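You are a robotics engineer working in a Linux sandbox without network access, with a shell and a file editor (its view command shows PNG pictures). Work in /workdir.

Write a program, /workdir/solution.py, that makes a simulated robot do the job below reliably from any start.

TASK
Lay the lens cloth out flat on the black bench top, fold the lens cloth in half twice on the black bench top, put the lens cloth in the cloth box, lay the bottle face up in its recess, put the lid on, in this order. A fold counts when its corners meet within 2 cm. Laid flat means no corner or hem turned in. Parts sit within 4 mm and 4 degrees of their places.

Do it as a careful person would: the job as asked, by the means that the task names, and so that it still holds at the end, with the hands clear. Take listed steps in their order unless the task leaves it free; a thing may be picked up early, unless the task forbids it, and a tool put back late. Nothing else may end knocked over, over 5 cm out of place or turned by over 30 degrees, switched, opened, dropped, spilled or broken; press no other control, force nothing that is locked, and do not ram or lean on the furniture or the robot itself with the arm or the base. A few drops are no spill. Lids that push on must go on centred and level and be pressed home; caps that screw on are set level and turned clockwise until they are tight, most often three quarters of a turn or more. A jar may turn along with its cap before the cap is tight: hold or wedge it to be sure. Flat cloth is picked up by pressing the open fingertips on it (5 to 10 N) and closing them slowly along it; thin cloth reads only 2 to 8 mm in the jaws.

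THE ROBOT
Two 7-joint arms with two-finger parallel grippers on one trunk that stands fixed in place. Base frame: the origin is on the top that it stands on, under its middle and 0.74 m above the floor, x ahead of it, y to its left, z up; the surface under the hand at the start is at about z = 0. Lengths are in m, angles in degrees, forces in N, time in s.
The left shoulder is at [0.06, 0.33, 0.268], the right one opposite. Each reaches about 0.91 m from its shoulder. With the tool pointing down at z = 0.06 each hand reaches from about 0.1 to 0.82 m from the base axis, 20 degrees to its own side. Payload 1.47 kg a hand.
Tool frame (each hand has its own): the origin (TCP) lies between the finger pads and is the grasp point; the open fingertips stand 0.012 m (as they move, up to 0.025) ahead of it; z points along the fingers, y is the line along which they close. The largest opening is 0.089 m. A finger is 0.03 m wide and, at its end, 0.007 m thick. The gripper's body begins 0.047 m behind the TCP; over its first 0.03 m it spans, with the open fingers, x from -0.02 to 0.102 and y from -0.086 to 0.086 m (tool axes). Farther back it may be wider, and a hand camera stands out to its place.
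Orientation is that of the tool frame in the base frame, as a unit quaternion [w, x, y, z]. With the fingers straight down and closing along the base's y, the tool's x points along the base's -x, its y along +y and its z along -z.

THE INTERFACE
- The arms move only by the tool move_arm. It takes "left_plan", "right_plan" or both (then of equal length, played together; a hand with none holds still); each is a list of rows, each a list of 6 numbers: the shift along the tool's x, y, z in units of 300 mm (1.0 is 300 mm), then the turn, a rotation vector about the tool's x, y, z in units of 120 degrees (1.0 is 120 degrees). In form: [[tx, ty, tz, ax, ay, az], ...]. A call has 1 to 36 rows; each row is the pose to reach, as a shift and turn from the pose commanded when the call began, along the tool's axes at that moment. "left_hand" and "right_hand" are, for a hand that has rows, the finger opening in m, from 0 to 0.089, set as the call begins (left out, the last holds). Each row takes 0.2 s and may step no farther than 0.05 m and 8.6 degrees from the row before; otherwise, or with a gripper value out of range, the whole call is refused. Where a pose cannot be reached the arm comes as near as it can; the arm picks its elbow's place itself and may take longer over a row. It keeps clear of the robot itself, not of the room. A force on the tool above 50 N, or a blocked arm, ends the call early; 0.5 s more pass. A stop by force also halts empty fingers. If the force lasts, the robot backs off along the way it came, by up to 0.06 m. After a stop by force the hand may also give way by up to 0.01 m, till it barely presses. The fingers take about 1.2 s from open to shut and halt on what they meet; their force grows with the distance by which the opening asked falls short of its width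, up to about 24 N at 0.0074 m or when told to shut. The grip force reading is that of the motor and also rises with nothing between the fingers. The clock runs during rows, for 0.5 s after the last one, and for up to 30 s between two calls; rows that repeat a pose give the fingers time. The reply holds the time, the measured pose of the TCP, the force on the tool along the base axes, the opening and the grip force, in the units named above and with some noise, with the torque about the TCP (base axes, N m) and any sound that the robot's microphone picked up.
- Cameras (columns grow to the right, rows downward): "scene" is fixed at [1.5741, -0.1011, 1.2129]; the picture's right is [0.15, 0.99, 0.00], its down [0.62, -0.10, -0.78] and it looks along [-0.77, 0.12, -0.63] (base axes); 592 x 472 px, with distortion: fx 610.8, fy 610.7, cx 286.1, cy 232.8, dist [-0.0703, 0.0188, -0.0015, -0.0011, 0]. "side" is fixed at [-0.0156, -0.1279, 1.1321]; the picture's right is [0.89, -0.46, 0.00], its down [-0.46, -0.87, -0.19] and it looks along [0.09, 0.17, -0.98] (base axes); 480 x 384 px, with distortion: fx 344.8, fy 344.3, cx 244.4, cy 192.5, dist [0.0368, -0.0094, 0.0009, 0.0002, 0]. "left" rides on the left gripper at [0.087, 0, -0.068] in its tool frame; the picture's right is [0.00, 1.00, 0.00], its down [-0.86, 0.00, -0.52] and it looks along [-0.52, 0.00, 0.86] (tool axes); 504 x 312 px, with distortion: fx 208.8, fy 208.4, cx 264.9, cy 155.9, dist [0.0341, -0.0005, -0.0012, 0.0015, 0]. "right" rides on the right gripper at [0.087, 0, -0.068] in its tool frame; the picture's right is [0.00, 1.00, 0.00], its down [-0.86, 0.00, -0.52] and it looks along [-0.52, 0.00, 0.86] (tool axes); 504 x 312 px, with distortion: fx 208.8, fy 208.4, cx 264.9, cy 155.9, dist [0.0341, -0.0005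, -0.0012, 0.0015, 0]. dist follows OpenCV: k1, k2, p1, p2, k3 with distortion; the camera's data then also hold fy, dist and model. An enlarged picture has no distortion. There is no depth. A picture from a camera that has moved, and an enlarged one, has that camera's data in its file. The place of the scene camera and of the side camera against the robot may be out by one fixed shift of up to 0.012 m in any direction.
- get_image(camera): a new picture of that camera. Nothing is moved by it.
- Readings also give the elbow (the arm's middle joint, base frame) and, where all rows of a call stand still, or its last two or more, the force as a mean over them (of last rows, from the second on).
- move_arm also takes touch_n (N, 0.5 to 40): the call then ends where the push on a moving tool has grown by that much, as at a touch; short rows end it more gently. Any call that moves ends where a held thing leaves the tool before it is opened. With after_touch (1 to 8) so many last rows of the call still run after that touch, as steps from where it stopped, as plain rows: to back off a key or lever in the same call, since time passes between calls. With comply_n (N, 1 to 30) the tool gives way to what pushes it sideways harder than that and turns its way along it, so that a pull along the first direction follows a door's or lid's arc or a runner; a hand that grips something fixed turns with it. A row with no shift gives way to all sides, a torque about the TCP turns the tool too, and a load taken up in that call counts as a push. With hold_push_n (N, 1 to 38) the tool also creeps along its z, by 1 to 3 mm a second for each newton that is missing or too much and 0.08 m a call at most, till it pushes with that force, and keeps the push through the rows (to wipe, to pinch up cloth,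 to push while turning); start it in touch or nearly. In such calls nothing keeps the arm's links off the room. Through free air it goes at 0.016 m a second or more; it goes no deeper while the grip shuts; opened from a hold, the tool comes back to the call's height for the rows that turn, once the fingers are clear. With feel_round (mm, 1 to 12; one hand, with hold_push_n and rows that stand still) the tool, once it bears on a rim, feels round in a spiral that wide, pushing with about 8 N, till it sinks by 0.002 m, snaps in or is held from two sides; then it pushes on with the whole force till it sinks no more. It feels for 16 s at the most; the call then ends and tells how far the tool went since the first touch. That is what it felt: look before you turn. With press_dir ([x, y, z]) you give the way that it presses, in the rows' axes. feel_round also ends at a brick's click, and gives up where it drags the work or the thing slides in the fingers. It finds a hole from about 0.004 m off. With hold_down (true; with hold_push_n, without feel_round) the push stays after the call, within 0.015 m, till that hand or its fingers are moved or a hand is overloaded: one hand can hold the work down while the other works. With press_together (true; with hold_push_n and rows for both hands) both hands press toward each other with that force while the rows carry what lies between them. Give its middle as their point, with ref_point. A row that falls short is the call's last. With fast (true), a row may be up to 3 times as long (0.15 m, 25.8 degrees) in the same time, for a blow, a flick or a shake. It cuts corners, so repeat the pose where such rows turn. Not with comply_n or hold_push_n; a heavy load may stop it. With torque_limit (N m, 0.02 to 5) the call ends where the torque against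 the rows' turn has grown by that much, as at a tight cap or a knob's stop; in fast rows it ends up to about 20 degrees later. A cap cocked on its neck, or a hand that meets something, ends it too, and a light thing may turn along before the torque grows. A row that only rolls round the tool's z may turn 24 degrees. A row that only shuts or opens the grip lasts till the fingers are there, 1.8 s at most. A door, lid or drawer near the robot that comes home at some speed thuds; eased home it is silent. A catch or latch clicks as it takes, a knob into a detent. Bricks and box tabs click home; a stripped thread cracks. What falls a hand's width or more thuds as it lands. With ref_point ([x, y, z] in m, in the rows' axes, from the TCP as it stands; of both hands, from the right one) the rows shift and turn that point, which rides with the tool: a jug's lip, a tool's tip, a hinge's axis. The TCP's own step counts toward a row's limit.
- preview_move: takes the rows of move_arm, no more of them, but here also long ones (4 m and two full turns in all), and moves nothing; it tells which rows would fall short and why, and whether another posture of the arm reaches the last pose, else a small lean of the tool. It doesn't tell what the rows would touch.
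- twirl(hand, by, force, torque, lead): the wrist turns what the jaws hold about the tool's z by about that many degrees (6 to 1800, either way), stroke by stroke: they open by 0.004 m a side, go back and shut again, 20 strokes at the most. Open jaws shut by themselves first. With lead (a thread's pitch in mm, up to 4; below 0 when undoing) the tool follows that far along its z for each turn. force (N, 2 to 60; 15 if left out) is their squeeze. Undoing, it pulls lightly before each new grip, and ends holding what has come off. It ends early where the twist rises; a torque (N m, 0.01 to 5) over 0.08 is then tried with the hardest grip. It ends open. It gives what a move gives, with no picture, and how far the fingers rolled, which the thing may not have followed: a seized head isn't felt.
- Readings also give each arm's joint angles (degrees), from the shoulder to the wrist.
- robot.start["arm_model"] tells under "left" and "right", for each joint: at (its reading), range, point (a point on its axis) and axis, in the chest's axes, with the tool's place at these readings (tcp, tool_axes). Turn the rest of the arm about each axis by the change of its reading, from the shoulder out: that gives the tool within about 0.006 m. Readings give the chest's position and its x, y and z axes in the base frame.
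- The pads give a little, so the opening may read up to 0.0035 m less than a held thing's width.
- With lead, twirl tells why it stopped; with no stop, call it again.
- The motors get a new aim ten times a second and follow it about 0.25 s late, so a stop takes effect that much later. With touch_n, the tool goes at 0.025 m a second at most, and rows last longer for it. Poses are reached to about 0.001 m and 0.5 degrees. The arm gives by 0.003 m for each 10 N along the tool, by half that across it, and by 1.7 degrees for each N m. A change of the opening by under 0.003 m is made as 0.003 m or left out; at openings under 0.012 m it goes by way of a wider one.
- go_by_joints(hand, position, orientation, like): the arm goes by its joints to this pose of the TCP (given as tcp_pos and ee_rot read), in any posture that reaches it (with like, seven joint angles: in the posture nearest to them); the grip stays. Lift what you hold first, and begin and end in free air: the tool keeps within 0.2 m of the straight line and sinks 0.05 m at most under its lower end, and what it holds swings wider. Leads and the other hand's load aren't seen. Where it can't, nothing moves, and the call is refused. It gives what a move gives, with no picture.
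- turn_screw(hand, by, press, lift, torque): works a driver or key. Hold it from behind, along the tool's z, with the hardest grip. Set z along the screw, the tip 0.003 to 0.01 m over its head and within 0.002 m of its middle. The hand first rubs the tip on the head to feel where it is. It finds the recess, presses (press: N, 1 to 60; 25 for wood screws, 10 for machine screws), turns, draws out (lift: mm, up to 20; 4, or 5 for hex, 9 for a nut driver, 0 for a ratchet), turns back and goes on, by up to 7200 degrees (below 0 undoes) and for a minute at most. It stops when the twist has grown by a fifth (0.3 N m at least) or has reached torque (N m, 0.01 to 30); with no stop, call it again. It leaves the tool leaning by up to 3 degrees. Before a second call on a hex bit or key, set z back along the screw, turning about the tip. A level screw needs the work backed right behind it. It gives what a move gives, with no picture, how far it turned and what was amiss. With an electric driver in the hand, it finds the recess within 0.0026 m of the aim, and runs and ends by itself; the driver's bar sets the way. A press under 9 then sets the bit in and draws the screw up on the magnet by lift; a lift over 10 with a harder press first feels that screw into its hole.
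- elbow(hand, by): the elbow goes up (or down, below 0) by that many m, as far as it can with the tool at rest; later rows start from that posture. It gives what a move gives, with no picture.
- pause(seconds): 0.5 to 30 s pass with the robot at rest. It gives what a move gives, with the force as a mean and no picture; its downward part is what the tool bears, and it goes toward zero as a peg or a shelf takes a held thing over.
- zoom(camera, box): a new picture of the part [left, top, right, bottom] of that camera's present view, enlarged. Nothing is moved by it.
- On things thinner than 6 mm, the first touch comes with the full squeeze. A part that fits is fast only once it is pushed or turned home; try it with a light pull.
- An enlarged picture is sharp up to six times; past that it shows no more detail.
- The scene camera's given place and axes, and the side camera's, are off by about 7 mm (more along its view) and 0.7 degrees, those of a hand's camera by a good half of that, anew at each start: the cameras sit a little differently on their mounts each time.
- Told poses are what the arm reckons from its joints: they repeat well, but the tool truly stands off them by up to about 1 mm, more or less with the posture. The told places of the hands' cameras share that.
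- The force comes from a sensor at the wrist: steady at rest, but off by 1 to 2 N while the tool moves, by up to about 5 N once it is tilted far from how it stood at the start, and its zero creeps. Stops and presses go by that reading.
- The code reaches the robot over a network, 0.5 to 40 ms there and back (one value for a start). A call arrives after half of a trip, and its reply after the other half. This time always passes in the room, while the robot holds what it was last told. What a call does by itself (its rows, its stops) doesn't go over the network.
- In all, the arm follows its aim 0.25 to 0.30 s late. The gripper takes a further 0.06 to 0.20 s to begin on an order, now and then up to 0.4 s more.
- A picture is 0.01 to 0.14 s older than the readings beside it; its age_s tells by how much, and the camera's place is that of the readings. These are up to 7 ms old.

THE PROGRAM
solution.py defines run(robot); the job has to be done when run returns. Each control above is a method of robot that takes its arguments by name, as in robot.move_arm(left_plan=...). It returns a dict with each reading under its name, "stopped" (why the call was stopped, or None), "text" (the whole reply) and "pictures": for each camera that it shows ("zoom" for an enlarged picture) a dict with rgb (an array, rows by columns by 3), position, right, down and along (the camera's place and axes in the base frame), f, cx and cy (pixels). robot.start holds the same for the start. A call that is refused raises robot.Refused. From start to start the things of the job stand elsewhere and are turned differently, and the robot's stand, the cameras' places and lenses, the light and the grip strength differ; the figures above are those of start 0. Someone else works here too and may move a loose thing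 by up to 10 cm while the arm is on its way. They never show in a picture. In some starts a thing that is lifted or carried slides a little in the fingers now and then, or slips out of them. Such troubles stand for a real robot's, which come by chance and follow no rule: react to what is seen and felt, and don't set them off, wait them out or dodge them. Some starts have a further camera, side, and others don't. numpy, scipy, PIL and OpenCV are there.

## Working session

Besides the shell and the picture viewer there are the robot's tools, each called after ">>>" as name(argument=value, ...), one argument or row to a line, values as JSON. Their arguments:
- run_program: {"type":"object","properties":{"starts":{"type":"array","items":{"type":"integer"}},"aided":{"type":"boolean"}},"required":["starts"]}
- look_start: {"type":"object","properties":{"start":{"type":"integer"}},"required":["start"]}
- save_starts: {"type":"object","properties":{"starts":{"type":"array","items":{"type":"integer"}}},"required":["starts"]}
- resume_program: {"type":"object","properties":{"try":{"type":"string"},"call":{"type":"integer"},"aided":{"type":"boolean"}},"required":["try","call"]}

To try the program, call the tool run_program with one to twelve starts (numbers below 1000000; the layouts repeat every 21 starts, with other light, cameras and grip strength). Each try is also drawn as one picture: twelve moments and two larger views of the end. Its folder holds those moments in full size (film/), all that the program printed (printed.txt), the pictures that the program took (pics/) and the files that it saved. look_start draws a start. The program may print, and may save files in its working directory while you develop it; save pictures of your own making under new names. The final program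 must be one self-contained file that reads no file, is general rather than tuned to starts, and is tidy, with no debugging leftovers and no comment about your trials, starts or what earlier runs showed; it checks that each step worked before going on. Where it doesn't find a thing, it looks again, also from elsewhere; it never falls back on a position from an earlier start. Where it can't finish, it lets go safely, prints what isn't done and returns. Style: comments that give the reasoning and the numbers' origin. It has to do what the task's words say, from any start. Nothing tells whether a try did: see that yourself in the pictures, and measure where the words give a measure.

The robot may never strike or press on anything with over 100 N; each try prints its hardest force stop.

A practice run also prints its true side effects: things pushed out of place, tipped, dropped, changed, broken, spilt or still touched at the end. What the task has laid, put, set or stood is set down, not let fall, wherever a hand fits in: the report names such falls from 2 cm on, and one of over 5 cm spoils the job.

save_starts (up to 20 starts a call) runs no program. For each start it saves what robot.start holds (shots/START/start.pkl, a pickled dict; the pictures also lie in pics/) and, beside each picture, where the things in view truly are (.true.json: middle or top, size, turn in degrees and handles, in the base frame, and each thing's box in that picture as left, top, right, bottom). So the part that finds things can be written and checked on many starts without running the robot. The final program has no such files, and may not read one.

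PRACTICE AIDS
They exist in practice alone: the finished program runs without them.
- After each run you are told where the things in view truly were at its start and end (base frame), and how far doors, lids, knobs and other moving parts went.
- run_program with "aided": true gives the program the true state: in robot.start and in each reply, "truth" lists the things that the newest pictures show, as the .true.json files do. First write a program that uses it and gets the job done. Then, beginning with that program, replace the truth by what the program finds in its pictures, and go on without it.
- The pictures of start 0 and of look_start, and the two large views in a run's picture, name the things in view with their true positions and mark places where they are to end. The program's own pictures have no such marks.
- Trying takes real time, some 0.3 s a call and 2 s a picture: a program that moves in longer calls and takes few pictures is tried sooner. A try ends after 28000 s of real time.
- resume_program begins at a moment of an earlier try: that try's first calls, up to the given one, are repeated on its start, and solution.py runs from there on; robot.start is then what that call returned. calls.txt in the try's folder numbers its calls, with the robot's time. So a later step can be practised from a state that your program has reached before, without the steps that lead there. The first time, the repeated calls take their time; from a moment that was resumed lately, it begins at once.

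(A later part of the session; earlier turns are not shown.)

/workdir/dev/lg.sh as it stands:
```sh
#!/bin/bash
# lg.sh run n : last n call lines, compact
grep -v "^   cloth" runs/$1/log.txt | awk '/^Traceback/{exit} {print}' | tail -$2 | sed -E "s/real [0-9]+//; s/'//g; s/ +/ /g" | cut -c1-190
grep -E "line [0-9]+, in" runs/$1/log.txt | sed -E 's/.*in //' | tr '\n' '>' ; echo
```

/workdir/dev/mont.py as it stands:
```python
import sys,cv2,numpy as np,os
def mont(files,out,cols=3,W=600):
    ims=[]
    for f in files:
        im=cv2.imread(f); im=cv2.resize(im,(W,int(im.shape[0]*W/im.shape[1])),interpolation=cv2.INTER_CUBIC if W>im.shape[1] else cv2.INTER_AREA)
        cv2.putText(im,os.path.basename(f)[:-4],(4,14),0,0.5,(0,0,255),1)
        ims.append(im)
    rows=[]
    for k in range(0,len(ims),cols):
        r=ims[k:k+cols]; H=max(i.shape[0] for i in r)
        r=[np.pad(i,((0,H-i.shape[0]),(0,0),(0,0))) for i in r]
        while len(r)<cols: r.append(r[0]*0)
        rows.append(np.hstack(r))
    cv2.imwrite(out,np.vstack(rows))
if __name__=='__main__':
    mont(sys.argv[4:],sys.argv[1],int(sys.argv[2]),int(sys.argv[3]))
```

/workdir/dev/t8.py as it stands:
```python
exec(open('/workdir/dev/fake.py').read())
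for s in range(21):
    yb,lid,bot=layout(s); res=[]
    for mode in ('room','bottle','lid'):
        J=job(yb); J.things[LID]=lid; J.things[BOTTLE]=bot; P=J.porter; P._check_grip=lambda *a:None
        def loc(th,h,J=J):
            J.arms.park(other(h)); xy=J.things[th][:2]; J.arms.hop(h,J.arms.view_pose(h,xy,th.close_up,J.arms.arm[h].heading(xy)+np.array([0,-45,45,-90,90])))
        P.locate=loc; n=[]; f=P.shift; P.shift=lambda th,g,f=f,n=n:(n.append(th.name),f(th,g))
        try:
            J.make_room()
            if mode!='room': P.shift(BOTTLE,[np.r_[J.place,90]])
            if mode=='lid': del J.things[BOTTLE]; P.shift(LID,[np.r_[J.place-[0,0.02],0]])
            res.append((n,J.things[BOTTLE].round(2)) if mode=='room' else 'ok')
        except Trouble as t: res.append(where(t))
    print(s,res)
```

>>> run_program(
  starts=[0,3,6,13,16,18],
  aided=true,
)

```text
start 0: the program ran to its end; ended at 49 s after 37 calls; force stops 0; side effects: cloth lid is still touched; picture: runs/029_start0/film.png
truly, at the start (base frame, m): lens cloth middle [0.198, 0.12, 0.018], its own corners [[0.213, 0.042, 0.001], [0.172, 0.126, 0.001], [0.149, 0.259, 0.001], [0.158, 0.145, 0.028]], 19% lying open; black bench top top [0.165, 0.13, 0.0], turned 90.0 degrees; cloth box top [0.343, 0.48, 0.004], turned 90.0 degrees; cleaner bottle middle [0.095, -0.173, 0.014], turned 38.0 degrees; box lid middle [0.348, -0.169, 0.019], turned 165.0 degrees; cloth box middle [0.305, 0.48, 0.025], turned 90.0 degrees
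truly, at the end (base frame, m): lens cloth middle [0.198, 0.12, 0.018], its own corners [[0.213, 0.042, 0.001], [0.172, 0.126, 0.001], [0.149, 0.259, 0.001], [0.158, 0.145, 0.028]], 19% lying open; black bench top top [0.165, 0.13, 0.0], turned 90.0 degrees; cloth box top [0.343, 0.48, 0.004], turned 90.0 degrees; cleaner bottle middle [0.095, -0.173, 0.014], turned 38.0 degrees; box lid middle [0.348, -0.169, 0.019], turned 165.0 degrees; cloth box middle [0.305, 0.48, 0.025], turned 90.0 degrees
EXC Slip('the lid is not in the fingers')

start 3: the program ran to its end; ended at 49 s after 39 calls; force stops 0; side effects: cloth lid is still touched; picture: runs/029_start3/film.png
truly, at the start (base frame, m): lens cloth middle [0.309, -0.167, 0.02], its own corners [[0.348, -0.232, 0.001], [0.278, -0.173, 0.011], [0.236, -0.047, 0.001], [0.305, -0.158, 0.071]], 19% lying open; black bench top top [0.165, -0.17, 0.0], turned 90.0 degrees; cloth box top [0.343, 0.18, 0.004], turned 90.0 degrees; cleaner bottle middle [0.108, -0.567, 0.014], turned 136.0 degrees; box lid middle [0.371, -0.488, 0.019], turned -172.0 degrees; cloth box middle [0.305, 0.18, 0.025], turned 90.0 degrees; red tape gun middle [0.302, -1.043, 0.029], turned -175.0 degrees
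truly, at the end (base frame, m): lens cloth middle [0.309, -0.167, 0.02], its own corners [[0.348, -0.232, 0.001], [0.278, -0.173, 0.011], [0.236, -0.047, 0.001], [0.305, -0.158, 0.071]], 19% lying open; black bench top top [0.165, -0.17, 0.0], turned 90.0 degrees; cloth box top [0.343, 0.18, 0.004], turned 90.0 degrees; cleaner bottle middle [0.108, -0.567, 0.014], turned 136.0 degrees; box lid middle [0.371, -0.487, 0.019], turned -172.0 degrees; yellow test lead middle [0.373, 0.586, 0.003]; yellow lead plug middle [0.253, 0.564, 0.006], turned 90.0 degrees; yellow lead plug middle [0.253, 0.608, 0.006], turned 90.0 degrees; cloth box middle [0.305, 0.18, 0.025], turned 90.0 degrees
EXC Slip('the lid is not in the fingers')

start 6: the program ran to its end; ended at 68 s after 52 calls; force stops 0; side effects: cloth lid is still touched; picture: runs/029_start6/film.png
truly, at the start (base frame, m): lens cloth middle [0.274, 0.23, 0.021], its own corners [[0.326, 0.176, 0.001], [0.271, 0.2, 0.001], [0.197, 0.344, 0.001], [0.317, 0.267, 0.006]], 19% lying open; black bench top top [0.165, 0.18, 0.0], turned 90.0 degrees; cloth box top [0.343, 0.53, 0.004], turned 90.0 degrees; cleaner bottle middle [0.152, -0.027, 0.014], turned -43.0 degrees; box lid middle [0.375, -0.141, 0.019], turned 179.0 degrees; cloth box middle [0.305, 0.53, 0.025], turned 90.0 degrees
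truly, at the end (base frame, m): lens cloth middle [0.274, 0.23, 0.021], its own corners [[0.326, 0.176, 0.001], [0.271, 0.2, 0.001], [0.197, 0.344, 0.001], [0.317, 0.267, 0.006]], 19% lying open; black bench top top [0.165, 0.18, 0.0], turned 90.0 degrees; cloth box top [0.343, 0.53, 0.004], turned 90.0 degrees; cleaner bottle middle [0.098, -0.112, 0.014], turned -100.0 degrees; box lid middle [0.375, -0.139, 0.019], turned 179.0 degrees; cloth box middle [0.305, 0.53, 0.025], turned 90.0 degrees
EXC Slip('the lid is not in the fingers')

start 13: the program ran to its end; ended at 451 s after 267 calls; force stops 0; side effects: none; picture: runs/029_start13/film.png
truly, at the start (base frame, m): lens cloth middle [0.237, -0.118, 0.02], its own corners [[0.248, -0.2, 0.001], [0.221, -0.121, 0.001], [0.251, 0.019, 0.001], [0.206, -0.124, 0.045]], 17% lying open; black bench top top [0.165, -0.07, 0.0], turned 90.0 degrees; cloth box top [0.343, 0.28, 0.004], turned 90.0 degrees; cleaner bottle middle [0.163, -0.485, 0.014], turned -74.0 degrees; box lid middle [0.381, -0.435, 0.019], turned 10.0 degrees; red tape gun middle [0.301, -0.943, 0.029], turned -175.0 degrees; cloth box middle [0.305, 0.28, 0.025], turned 90.0 degrees
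truly, at the end (base frame, m): lens cloth middle [0.325, -0.019, 0.01], its own corners [[0.191, -0.18, 0.013], [0.323, 0.045, 0.001], [0.346, 0.135, 0.001], [0.425, -0.118, 0.011]], 40% lying open; black bench top top [0.165, -0.07, 0.0], turned 90.0 degrees; cloth box top [0.343, 0.28, 0.004], turned 90.0 degrees; cleaner bottle middle [0.163, -0.485, 0.014], turned -74.0 degrees; box lid middle [0.381, -0.435, 0.019], turned 10.0 degrees; cloth box middle [0.305, 0.28, 0.025], turned 90.0 degrees
[#34 open 0.17] share 0.16 stray 0.057 [ 10.  85. 291. 255.] | unfurl#34 trail left 0.314 | trail right 0.409 | diagonal 0.33 | [#97 open 0.48] share 0.48 stray 0.122 [ 14.   0. 170. 166.] | spread#97 hem 0.23 | [#131 open 0.8] share 0.80 stray 0.053 [30.  6. 73.  7.] | spread#131 hem 0.26 | [#168 open 0.87] share 0.88 stray 0.036 [17.  8. 52. 11.] | spread#168 hem 0.27 | [#206 open 0.97] share 0.98 stray 0.026 [37.  4. 22.  3.] | unfurl#206 trail left 0.371 | trail right 0.389 | diagonal 0.32 | EXC Trouble('the cloth would not lie flat')

start 16: the program ran to its end; ended at 72 s after 51 calls; force stops 0; side effects: cloth lid is still touched; picture: runs/029_start16/film.png
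truly, at the start (base frame, m): lens cloth middle [0.227, 0.089, 0.022], its own corners [[0.247, 0.023, 0.001], [0.227, 0.113, 0.001], [0.167, 0.225, 0.001], [0.266, 0.088, 0.053]], 19% lying open; black bench top top [0.165, 0.03, 0.0], turned 90.0 degrees; cloth box top [0.343, 0.38, 0.004], turned 90.0 degrees; cleaner bottle middle [0.132, -0.2, 0.014], turned -172.0 degrees; box lid middle [0.335, -0.243, 0.019], turned 176.0 degrees; cloth box middle [0.305, 0.38, 0.025], turned 90.0 degrees
truly, at the end (base frame, m): lens cloth middle [0.227, 0.089, 0.022], its own corners [[0.247, 0.023, 0.001], [0.227, 0.113, 0.001], [0.167, 0.225, 0.001], [0.266, 0.088, 0.053]], 19% lying open; black bench top top [0.165, 0.03, 0.0], turned 90.0 degrees; cloth box top [0.343, 0.38, 0.004], turned 90.0 degrees; cleaner bottle middle [0.062, -0.169, 0.014], turned -144.0 degrees; box lid middle [0.335, -0.243, 0.019], turned 176.0 degrees; cloth box middle [0.305, 0.38, 0.025], turned 90.0 degrees; yellow test lead middle [0.373, 0.786, 0.003]; yellow lead plug middle [0.253, 0.764, 0.006], turned 90.0 degrees
EXC Slip('the lid is not in the fingers')

start 18: the program ran to its end; ended at 647 s after 369 calls; force stops 0; side effects: none; picture: runs/029_start18/film.png
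truly, at the start (base frame, m): lens cloth middle [0.24, -0.124, 0.023], its own corners [[0.287, -0.181, 0.001], [0.214, -0.128, 0.003], [0.146, -0.018, 0.001], [0.293, -0.092, 0.005]], 21% lying open; black bench top top [0.165, -0.17, 0.0], turned 90.0 degrees; cloth box top [0.343, 0.18, 0.004], turned 90.0 degrees; cleaner bottle middle [0.119, -0.55, 0.014], turned -118.0 degrees; box lid middle [0.33, -0.578, 0.019], turned 156.0 degrees; cloth box middle [0.305, 0.18, 0.025], turned 90.0 degrees
truly, at the end (base frame, m): lens cloth middle [0.339, -0.143, 0.009], its own corners [[0.315, -0.301, 0.009], [0.394, -0.056, 0.009], [0.195, -0.024, 0.005], [0.466, -0.119, 0.003]], 41% lying open; black bench top top [0.165, -0.17, 0.0], turned 90.0 degrees; cleaner bottle middle [0.119, -0.55, 0.014], turned -118.0 degrees; box lid middle [0.33, -0.578, 0.019], turned 156.0 degrees; cloth box middle [0.305, 0.18, 0.025], turned 90.0 degrees
[#31 open 0.21] share 0.20 stray 0.084 [109.  18. 173. 307.] | unfurl#31 trail right 0.363 | trail left 0.333 | trail right 0.328 | trail left 0.349 | diagonal 0.28 | [#138 open 0.37] share 0.37 stray 0.137 [150. 178.  62.  63.] | unfurl#138 trail right 0.314 | trail left 0.317 | trail right 0.312 | trail left 0.365 | diagonal 0.3 | [#238 open 0.56] share 0.57 stray 0.111 [  1.  15. 153. 144.] | spread#238 hem 0.26 | [#275 open 0.79] share 0.78 stray 0.066 [39. 20. 39. 73.] | spread#275 hem 0.25 | [#311 open 0.98] share 1.00 stray 0.011 [ 4.  3. 15.  7.] | unfurl#311 trail right 0.379 | trail left 0.38 | diagonal 0.32 | EXC Trouble('the cloth would not lie flat')
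```

```bash
cd /workdir; python3 dev/t8.py | grep -v "'ok', 'ok'"
```

```text
11 ["the right arm has no room that way [('make_room', 44), ('<lambda>', 8), ('shift', 103)]", "the right arm has no room that way [('make_room', 44), ('<lambda>', 8), ('shift', 103)]", "the right arm has no room that way [('make_room', 44), ('<lambda>', 8), ('shift', 103)]"]
```

```bash
cd /workdir && dev/lg.sh 029_start0 7; grep -A12 "BEGIN\|#3[3-9] " runs/029_start6/log.txt | grep -E "right \[" | sed -E "s/ +/ /g; s/ j \[.*//" | head -12; grep -o "#[0-9]* [0-9]*s real [0-9]*" runs/029_start18/log.txt | tail -1; python3 dev/mont.py /tmp/m.png 4 400 runs/029_start13/s{097,131,168,206}*.png runs/029_start18/s{138,238,275,311}*.png $(ls runs/029_start18/s*.png | awk -F'/s' '$NF+0>31 && $NF+0<138' | head -12)
```

```text
 right [ 0.346 -0.168 0.12 -14.705 -0.114 0.015] F [0.1, -0.2, -0.1] w 0.0601 0.2 j [22, -17, 7, 154, 3, 43, 41]
[#35 45s ] move_arm {right_plan: 1}
 right [ 0.346 -0.168 0.08 -14.705 0.128 0.099] F [0.1, -0.4, -0.2] w 0.0601 0.1 j [21, -11, 8, 156, 2, 34, 42]
[#36 47s ] move_arm {right_plan: 1, touch_n: 6}
 right [ 0.346 -0.168 0.041 -14.705 -0. -0. ] F [-0.1, 0.0, 0.1] w 0.0601 0.1 j [21, -3, 8, 157, 1, 25, 43]
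[#37 49s ] move_arm {right_plan: 1, right_hand: 0.0}
 right [ 0.346 -0.168 0.041 -14.705 -0.114 0.015] F [-1.1, -0.1, 1.6] w 0.0336 24.3 j [21, -3, 8, 157, 1, 25, 43]
run>main>make_room>shift>pick_up>_check_grip>
 right [ 0.154 -0.028 0.12 137.036 -2.182 1.968] F [0.1, 0.0, 0.0] w 0.0889 0.1
 right [ 0.154 -0.028 0.12 137.036 -2.076 1.926] F [0.2, -0.1, 0.0] w 0.064 0.1
 right [ 0.153 -0.029 0.08 136.567 -2.259 2.379] F [0.1, -0.2, -0.4] w 0.064 0.1
 right [ 0.154 -0.028 0.037 136.929 -2.138 2.075] F [0.3, 0.6, 0.2] w 0.064 0.1
 right [ 0.154 -0.028 0.036 136.929 -2.138 2.075] F [0.7, 0.0, 0.4] w 0.0341 23.8
 right [ 0.098 -0.113 0.081 80.096 0.34 2.981] F [0.6, 0.2, -0.9] w 0.0341 23.4
 right [ 0.099 -0.113 0.082 80.022 0.254 2.905] F [0.5, -0.1, -1.0] w 0.0341 23.8
 right [ 0.098 -0.113 0.047 80.096 0.958 2.602] F [-0.1, -0.4, -0.9] w 0.0341 24.2
 right [ 0.098 -0.114 0.036 79.934 0.755 3.025] F [0.1, -0.3, 0.3] w 0.0341 24.1
 right [ 0.098 -0.114 0.036 79.934 0.755 3.025] F [-0.1, -0.3, 0.1] w 0.046 0.0
 right [ 0.097 -0.114 0.135 79.934 0.74 2.864] F [-0.1, 0.0, -0.7] w 0.046 0.1
#369 647s real 2132
```

```bash
cd /workdir; ls; wc -l src/*.py dev/*.py; cat src/00*.py src/10_geometry.py src/20_arm.py
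```

```text
dev
mk.sh
pics
runs
shots
solution.py
src
src_v1
start0
tmp
   109 src/10_geometry.py
   333 src/20_arm.py
   288 src/30_sight.py
    59 src/40_cloth.py
   112 src/50_rigid.py
   301 src/60_job.py
    55 dev/base0.py
   113 dev/base1.py
   151 dev/base2.py
    57 dev/common.py
    76 dev/devlog.py
    61 dev/exp.py
    57 dev/exp2.py
    12 dev/exp3.py
    18 dev/exp4.py
     6 dev/exp5.py
    22 dev/exp6.py
    47 dev/fake.py
    22 dev/k2.py
    43 dev/kin.py
    13 dev/lib6.py
    16 dev/mont.py
    17 dev/off.py
     9 dev/t1.py
    16 dev/t10.py
    12 dev/t2.py
     9 dev/t3.py
    15 dev/t4.py
    12 dev/t5.py
    12 dev/t6.py
     4 dev/t7.py
    15 dev/t8.py
     9 dev/t9.py
    52 dev/vis0.py
  2153 total
import copy
from collections import namedtuple
from itertools import permutations

import cv2
import numpy as np
from scipy.ndimage import gaussian_filter1d, minimum_filter1d
from scipy.optimize import least_squares
from scipy.spatial.transform import Rotation as Rot

HANDS = ("left", "right")
SIDE = {"left": 1, "right": -1}


class Trouble(Exception):
    """A step did not go as meant; the caller looks again and starts it anew."""


class Slip(Trouble):
    """A held thing has left the fingers."""


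# ----------------------------------------------------------------- geometry
def unit(v):
    v = np.asarray(v, float)
    return v / max(np.linalg.norm(v), 1e-12)


def dist(a, b):
    return float(np.linalg.norm(np.subtract(a, b)))


def towards(deg):
    return np.array([np.cos(np.radians(deg)), np.sin(np.radians(deg))])


def bearing(v):
    return float(np.degrees(np.arctan2(v[1], v[0])))


def wrap(deg, period=360):
    return (deg + period / 2) % period - period / 2


def left_of(v):
    return np.array([-v[1], v[0]])


def other(hand):
    return "left" if hand == "right" else "right"


def pose(xy, z, yaw=0.0, lean=(0.0, 0.0)):
    """A hand pose [x, y, z, yaw, lean x, lean y]. The fingers point down, the camera
    (tool +x) stands out towards yaw, and the wrist leans by |lean| degrees along lean.
    Unlike quaternions these numbers can be blended without crossing the wrist's stop."""
    return np.array([xy[0], xy[1], z, yaw, lean[0], lean[1]], float)


def tilts(leans):
    """The rotation that makes an upright hand lean so; for one lean or an array of them."""
    return Rot.from_rotvec(leans @ np.array([[0, 1, 0], [-1, 0, 0]]), degrees=True)


def rotation(q):
    return tilts(q[4:]) * Rot.from_euler("xz", [180, q[3]], degrees=True)


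def pose_of(position, rot):
    up = -rot.apply([0, 0, 1])
    lean = unit(up[:2]) * np.degrees(np.arctan2(np.hypot(up[0], up[1]), up[2]))
    upright = tilts(-lean) * rot
    return np.r_[position, bearing(upright.apply([1, 0, 0])), lean]


def raised(q, z):
    return np.r_[q[:2], z, q[3:]]


def shifted(q, by):
    return np.r_[q[:2] + by, q[2:]]


def moved(q, old, new):
    """The pose q, taken along with a thing from one frame (x, y, yaw) to another."""
    turn = new[2] - old[2]
    spin = np.c_[towards(turn), towards(turn + 90)]
    return np.r_[new[:2] + spin @ (q[:2] - old[:2]), q[2], q[3] + turn, spin @ q[4:]]


def outside(points, frame, length, width, rounding=0.0):
    """How far points lie outside a rectangle with that frame (x, y, yaw); below 0 inside."""
    local = np.abs((points - frame[:2]) @ np.c_[towards(frame[2]), towards(frame[2] + 90)])
    over = local - np.array([length, width]) / 2 + rounding
    return np.linalg.norm(np.maximum(over, 0), axis=1) + np.minimum(over.max(axis=1), 0) - rounding


def corners_of(frame, length, width):
    along, across = towards(frame[2]) * length / 2, towards(frame[2] + 90) * width / 2
    return frame[:2] + np.array([along + across, -along + across, -along - across, along - across])


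def apart(frame, size, other_frame, other_size):
    """How far the edge of one rectangle stays outside another."""
    ring = corners_of(frame, *size[:2])
    edge = np.vstack([np.linspace(ring[i - 1], ring[i], 15) for i in range(4)])
    return outside(edge, other_frame, *other_size[:2]).min()


# --------------------------------------------------------------------- arms
# The wall stands right behind the bench, whose back edge is at x = -0.18; the robot's
# pole stands on the origin.
WALL_X = -0.17
POLE_RADIUS = 0.04
ARM_GAP = 0.012
# The hand as balls (x, y, z, radius in the tool frame): fingers, linkage, body, wrist, camera.
HAND_BALLS = np.array([[0, 0, 0, .03], [0, .04, -.055, .035], [0, -.04, -.055, .035],
                       [0, 0, -.10, .058], [0, 0, -.17, .048], [0, 0, -.247, .052],
                       [.087, 0, -.068, .028]])
CAMERA = np.array([0.087, 0, -0.068])  # the hand camera in the tool frame, and its right, down, along
CAMERA_AXES = np.array([[0, 1, 0], [-0.857, 0, -0.516], [-0.516, 0, 0.857]])
# How far the upper arm may lean back, in degrees. The first that clears the wall is used.
BACK_LIMITS = (28, 20, 40, 12, 4)
LEANS = np.array([(x, y) for x in range(-42, 43, 3) for y in range(-42, 43, 3) if np.hypot(x, y) <= 42], float)
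PARK = {h: pose((0.42, 0.45 * SIDE[h]), 0.26) for h in HANDS}


def touch_height(q, opening):
    """The TCP's height at which the lowest corner of a fingertip meets the bench."""
    corners = [[x, y * (opening / 2 + 0.005), 0.026] for x in (-0.012, 0.012) for y in (-1, 1)]
    return -rotation(q).apply(corners)[:, 2].min()


def gap_between(a, b):
    """The least gap between two sets of balls."""
    return (np.linalg.norm(a[:, None, :3] - b[None, :, :3], axis=2) - a[:, None, 3] - b[None, :, 3]).min()


class Arm:
    """One arm's kinematics. The controller keeps the arms neither off the wall nor safely
    off each other, so every move is played through on this model first."""

    def __init__(self, hand, model, chest):
        self.hand = hand
        self.at = np.array(model["at"])
        self.limits = np.array(model["range"])
        self.points = np.array(model["point"]) + chest
        self.axes = np.array([unit(a) for a in model["axis"]])
        self.tcp = np.array(model["tcp"]) + chest
        self.tool = np.array(model["tool_axes"]).T
        self.shoulder = self.points[0]
        self.upper = dist(self.points[3], self.points[1])
        self.fore = dist(self.points[4], self.points[3])
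        self.hand_length = (self.tcp - self.points[5]) @ self.tool[:, 2]
        self.wrist_offset = dist(self.tcp - self.hand_length * self.tool[:, 2], self.points[5])
        # the elbow joint sits beside the upper arm's axis, by this angle
        self.elbow_skew = np.degrees(np.arctan2(dist(self.points[3], self.points[2]),
                                                dist(self.points[2], self.points[1])))

    def forward(self, joints):
        turns = Rot.from_rotvec(self.axes * np.radians(joints - self.at)[:, None]).as_matrix()
        rot, shift, points, axes = np.eye(3), np.zeros(3), [], []
        for point, axis, turn in zip(self.points, self.axes, turns):
            points.append(rot @ point + shift)
            axes.append(rot @ axis)
            shift = shift + rot @ (point - turn @ point)
            rot = rot @ turn
        return rot @ self.tcp + shift, rot @ self.tool, np.array(points), np.array(axes)

    def follow(self, joints, q):
        """The joints after a short step to q: the controller takes the least joint motion."""
        goal = rotation(q).as_matrix()
        for _ in range(3):
            tcp, rot, points, axes = self.forward(joints)
            miss = np.r_[q[:3] - tcp, Rot.from_matrix(goal @ rot.T).as_rotvec()]
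            jac = np.vstack([np.cross(axes, tcp - points).T, axes.T])
            joints = joints + np.degrees(jac.T @ np.linalg.solve(jac @ jac.T + 1e-5 * np.eye(6), miss))
        return joints

    def posture(self, q):
        """The joints for q with the elbow up and the wrist unwound."""
        joints = np.array([-SIDE[self.hand] * self.heading(q), -10, 0, 115, 0, 70, 0])
        tcp, rot = self.forward(joints)[:2]
        start, goal = pose_of(tcp, Rot.from_matrix(rot)), np.r_[q[:3], self.yaw_near(q, q[3]), q[4:]]
        start[3] = self.yaw_near(start, start[3])
        for t in np.linspace(0.2, 1, 5):
            joints = self.follow(joints, start + (goal - start) * t)
        return joints

    def balls(self, joints):
        """Column, upper arm, elbow housings, forearm and hand, as balls."""
        tcp, rot, points, axes = self.forward(joints)
        top, elbow, wrist = points[2], points[3], points[4]
        arm = ([np.r_[self.shoulder - [0, 0, z], .07] for z in (0, .08, .16, .24)]
               + [np.r_[self.shoulder + (top - self.shoulder) * t, .06] for t in (.33, .67, 1)]
               + [np.r_[elbow + side * axes[3], .055] for side in (-.06, .06)]
               + [np.r_[elbow + (wrist - elbow) * t, .06] for t in (.2, .4, .6, .8, 1)])
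        return np.vstack([arm, np.c_[tcp + HAND_BALLS[:, :3] @ rot.T, HAND_BALLS[:, 3]]])

    def room(self, joints):
        """The arm's gap to the wall and the pole, the hand's to the arm's own column, and the
        camera's to the bench."""
        balls = self.balls(joints)
        gaps = np.minimum(balls[:, 0] - WALL_X, np.hypot(balls[:, 0], balls[:, 1]) - POLE_RADIUS) - balls[:, 3]
        return min(gaps.min(), gap_between(balls[:4], balls[-len(HAND_BALLS):]), balls[-1, 2] - balls[-1, 3])

    def heading(self, xy):
        return bearing(np.asarray(xy)[:2] - self.shoulder[:2])

    def radius(self, xy):
        return dist(np.asarray(xy)[:2], self.shoulder[:2])

    def yaw_near(self, xy, yaw, period=360):
        """The wrist is at mid-range with the camera pointing away from the shoulder."""
        return self.heading(xy) + wrap(yaw - self.heading(xy), period)

    def strain(self, tcp, leans, back_limit=BACK_LIMITS[0]):
        """How far the arm is from an easy posture with each of these leans (0: easy): it must
        be neither stretched, nor folded shut (the elbow's stop is at a span of 0.134), nor
        lean far back, unless it faces sideways, where the wall is not behind it."""
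        up = tilts(leans).apply([0, 0, 1])
        flange = tcp + self.hand_length * up - self.shoulder
        out = flange * [1, 1, 0]
        across = out - np.sum(up * out, axis=1)[:, None] * up
        wrist = flange - self.wrist_offset * across / np.linalg.norm(across, axis=1)[:, None]
        span = np.linalg.norm(wrist, axis=1)
        ahead = np.sum(wrist * out, axis=1) / np.linalg.norm(out, axis=1)
        opening = np.arccos(np.clip((self.upper ** 2 + span ** 2 - self.fore ** 2) / (2 * self.upper * span), -1, 1))
        back = np.degrees(np.arctan2(wrist[:, 2], ahead) + opening) - 90 + self.elbow_skew
        back -= 0.5 * np.maximum(np.abs(np.degrees(np.arctan2(out[:, 1], out[:, 0]))) - 40, 0)
        return (np.maximum(span - (self.upper + self.fore - 0.022), 0) + np.maximum(0.146 - span, 0)
                + np.maximum(back - back_limit, 0) * 0.005)

    def eased(self, q, back_limit=BACK_LIMITS[0]):
        """q with the least further lean, to or from the shoulder, that makes it an easy pose."""
        extra = np.array(sorted(np.arange(-50, 50.5, 0.5), key=abs))
        leans = q[4:] + extra[:, None] * towards(self.heading(q))
        return np.r_[q[:4], leans[np.argmin(self.strain(q[:3], leans, back_limit))]]


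class Arms:
    """Checked motion of both arms."""

    def __init__(self, robot):
        self.robot = robot
        self.now = robot.start
        chest = np.array(robot.start["chest position"])
        self.arm = {h: Arm(h, robot.start["arm_model"][h], chest) for h in HANDS}
        self.things = {}  # {thing: frame} of what the hands must keep clear of

    def frame(self, hand):
        w, x, y, z = self.now[hand + "_ee_rot"]
        return np.array(self.now[hand + "_tcp_pos"]), Rot.from_quat([x, y, z, w])

    def at(self, hand):
        q = pose_of(*self.frame(hand))
        q[3] = self.arm[hand].yaw_near(q, q[3])
        return q

    def joints(self, hand):
        return np.array(self.now[hand + "_joint angles"], float)

    def opening(self, hand):
        return self.now[hand + "_gripper_width"]

    def _rows(self, ways, step, turn, back_limit):
        """Poses, one per row, along the straight ways of one or both hands, in step."""
        fine = {h: [self.at(h)] for h in ways}
        for leg in zip(*ways.values()):
            goals = {h: np.r_[q[:3], self.arm[h].yaw_near(q, q[3]), q[4:]] for h, q in zip(ways, leg)}
            starts = {h: fine[h][-1] for h in ways}
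            count = max(max(dist(goals[h][:3], starts[h][:3]) / step, dist(goals[h][3:], starts[h][3:]) / turn)
                        for h in ways)
            count = max(1, int(np.ceil(count)))
            for h in ways:
                fine[h] += [starts[h] + (goals[h] - starts[h]) * (i + 1) / count for i in range(count)]
        if back_limit is None:
            return {h: fine[h][1:] for h in ways}
        fine = {h: fine[h][:1] + [self.arm[h].eased(q, back_limit) for q in fine[h][1:]] for h in ways}
        rows = {h: [] for h in ways}
        for i in range(1, len(next(iter(fine.values())))):
            parts = max(1, int(np.ceil(max(dist(fine[h][i][3:], fine[h][i - 1][3:]) for h in ways) / turn - 1e-6)))
            for h in ways:
                rows[h] += [fine[h][i - 1] + (fine[h][i] - fine[h][i - 1]) * (k + 1) / parts for k in range(parts)]
        return rows

    def gap(self, joints):
        """The gap between the arms with these joints; an arm that is not named stays as it is."""
        return gap_between(*(self.arm[h].balls(joints[h] if h in joints else self.joints(h)) for h in HANDS))

    def room(self, hand, joints):
        """The arm's gap to all that stands about."""
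        balls = self.arm[hand].balls(joints)[-len(HAND_BALLS):]
        gaps = [np.hypot(np.maximum(outside(balls[:, :2], frame, *thing.size[:2]), 0),
                         np.maximum(balls[:, 2] - thing.size[2], 0)) - balls[:, 3] for thing, frame in self.things.items()]
        return np.r_[(self.arm[hand].room(joints), *gaps)].min()

    def _objection(self, course):
        """What speaks against this course ({hand: joints} for each moment), or None. A move out
        of a tight place is fine as long as it makes nothing worse."""
        least_gap = min(ARM_GAP, self.gap({}) - 0.002)
        least_room = {h: min(0, self.room(h, self.joints(h)) - 0.003) for h in HANDS}
        for joints in course:
            for h, angles in joints.items():
                arm = self.arm[h]
                if (angles < arm.limits[:, 0] - 3).any() or (angles > arm.limits[:, 1] + 3).any():
                    return f"the {h} arm cannot reach that way"
                if self.room(h, angles) < least_room[h]:
                    return f"the {h} arm has no room that way"
            if self.gap(joints) < least_gap:
                return "the arms would meet"
        return None

    def _course(self, rows):
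        joints = {h: self.joints(h) for h in rows}
        for row in zip(*rows.values()):
            joints = {h: self.arm[h].follow(joints[h], q) for h, q in zip(rows, row)}
            yield joints

    def _play(self, rows, options):
        plans = {}
        for h in rows:
            origin, rot = self.frame(h)
            plans[h + "_plan"] = [[*(rot.inv().apply(q[:3] - origin) / 0.3),
                                   *((rot.inv() * rotation(q)).as_rotvec(degrees=True) / 120)] for q in rows[h]]
        self.now = self.robot.move_arm(**plans, **options)
        stopped = self.now["stopped"]
        if stopped and "held thing" in stopped:
            raise Slip(stopped)
        if stopped and "as much as was asked" not in stopped:
            raise Trouble(stopped)
        if not stopped and "out of reach" in self.now["text"]:
            for h in rows:
                if dist(self.at(h)[:3], rows[h][-1][:3]) > 0.008:
                    raise Trouble(f"the {h} hand fell short of its goal")
        return bool(stopped)

    def move(self, ways, grip=None, step=0.045, fast=False, exact=False, rest=0, **options):
        """Moves the hands through their waypoints ({hand: pose or list of poses}).
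        exact: no lean is added to spare the arm. rest: so many further rows stand still at the
        end. Returns whether a touch that was asked for ended the move."""
        ways = {h: np.atleast_2d(way) for h, way in ways.items()}
        # a row may step 0.05 m and 8.6 degrees, a fast row three times that
        step, turn = (0.10, 20) if fast else (step, 7.5)
        for back_limit in (None,) if exact else BACK_LIMITS:
            rows = self._rows(ways, step, turn, back_limit)
            objection = self._objection(self._course(rows))
            if objection is None:
                break
        else:
            raise Trouble(objection)
        rows = {h: r + r[-1:] * rest for h, r in rows.items()}
        if fast:
            options["fast"] = True
        if grip is not None:
            options.update({h + "_hand": grip for h in ways})
        for first in range(0, len(next(iter(rows.values()))), 36):
            if self._play({h: r[first:first + 36] for h, r in rows.items()}, options):
                return True
        return False

    def grip(self, hands, opening, **options):
        self.move({h: self.at(h) for h in hands}, grip=opening, exact=True, **options)

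    def rise(self, hands, z, **options):
        if any(self.at(h)[2] < z - 0.003 for h in hands):
            self.move({h: raised(self.at(h), max(z, self.at(h)[2])) for h in hands}, **options)

    def hop(self, hand, q):
        """Takes a free hand to q by its joints. That swings it round its shoulder, and undoes the
        drift of elbow and wrist that straight moves bring. If the direct way is barred, it goes by
        way of a pose farther out."""
        self.rise([hand], 0.10, fast=True)
        arm, goal = self.arm[hand], self.arm[hand].posture(q)
        detours = [pose(arm.shoulder[:2] + 0.36 * towards(heading), z, heading)
                   for heading in sorted((-65, -35, 0, 35, 65), key=lambda h: abs(h - arm.heading(q))) for z in (0.16, 0.3)]
        objection = None
        for way in [[]] + [[detour] for detour in detours]:
            stops = [self.joints(hand)] + [arm.posture(via) for via in way] + [goal]
            course = np.vstack([np.linspace(a, b, 2 + int(np.abs(b - a).max() / 8))[1:] for a, b in zip(stops, stops[1:])])
            if min(arm.forward(joints)[0][2] for joints in course) < min(q[2], 0.10) - 0.015:
                continue
            objection = self._objection({hand: joints} for joints in course)
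            if objection is None:
                objection = self._by_joints(hand, way + [q], stops[1:])
            if objection is None:
                return
        raise Trouble(objection or f"the {hand} hand would sweep the bench")

    def _by_joints(self, hand, way, postures):
        """Returns the controller's objection, if it has one."""
        for q, joints in zip(way, postures):
            x, y, z, w = rotation(q).as_quat()
            try:
                self.now = self.robot.go_by_joints(hand=hand, position=list(q[:3]), orientation=[w, x, y, z], like=list(joints))
            except self.robot.Refused as refusal:
                return str(refusal)
            if self.now["stopped"]:
                raise Trouble(self.now["stopped"])
        return None

    def park(self, *hands):
        for hand in hands:
            if dist(self.at(hand)[:3], PARK[hand][:3]) > 0.02:
                self.hop(hand, PARK[hand])

    def suits(self, hand, q):
        """Whether that pose is easy for the arm and leaves it room."""
        arm = self.arm[hand]
        if arm.strain(q[:3], q[None, 4:])[0] > 0 or abs(wrap(q[3] - arm.heading(q))) > 150:
            return False
        joints = arm.posture(q)
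        return self.room(hand, joints) > 0.008 and self.gap({hand: joints}) > ARM_GAP + 0.008

    def _cheapest(self, hand, poses, costs):
        easy = np.flatnonzero(self.arm[hand].strain(poses[:, :3], poses[:, 4:]) == 0)
        for i in easy[np.argsort(costs[easy])][:300]:
            if self.suits(hand, poses[i]):
                return poses[i]
        raise Trouble(f"the {hand} hand has no room at {np.round(poses[:, :2].mean(axis=0), 2)}")

    def grasp_pose(self, hand, xy, z, yaw):
        """A pose for closing the fingers there. If the hand has to lean, it does so mainly about
        the line of closing, so that both fingertips stay at one height."""
        poses = np.array([pose(xy, z, self.arm[hand].yaw_near(xy, yaw), lean) for lean in LEANS])
        return self._cheapest(hand, poses, np.hypot(LEANS @ towards(yaw), 4 * LEANS @ towards(yaw + 90)))

    def view_pose(self, hand, xy, height, yaws):
        """A pose whose camera, at that height, looks steeply down at xy. The fingers fill the
        picture's lower part, so xy is put 9 degrees above its middle: 22 off the tool's axis."""
        poses, costs = [], []
        leans = LEANS[(LEANS % 6 == 0).all(axis=1)]
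        for rank, yaw in enumerate(yaws):
            rots = tilts(leans) * rotation(pose(xy, 0, yaw))
            rays = rots.apply([-np.sin(np.radians(22)), 0, np.cos(np.radians(22))])
            tcps = np.r_[xy, 0] + rays * height / rays[:, 2:] - rots.apply(CAMERA)
            slant = np.degrees(np.arccos(-rays[:, 2]))
            poses.append(np.c_[tcps, np.full(len(leans), yaw), leans][slant < 55])
            costs.append((slant + 0.7 * np.linalg.norm(leans, axis=1) + 4 * rank)[slant < 55])
        return self._cheapest(hand, np.vstack(poses), np.concatenate(costs))

cat: 'src/00*.py': No such file or directory
```

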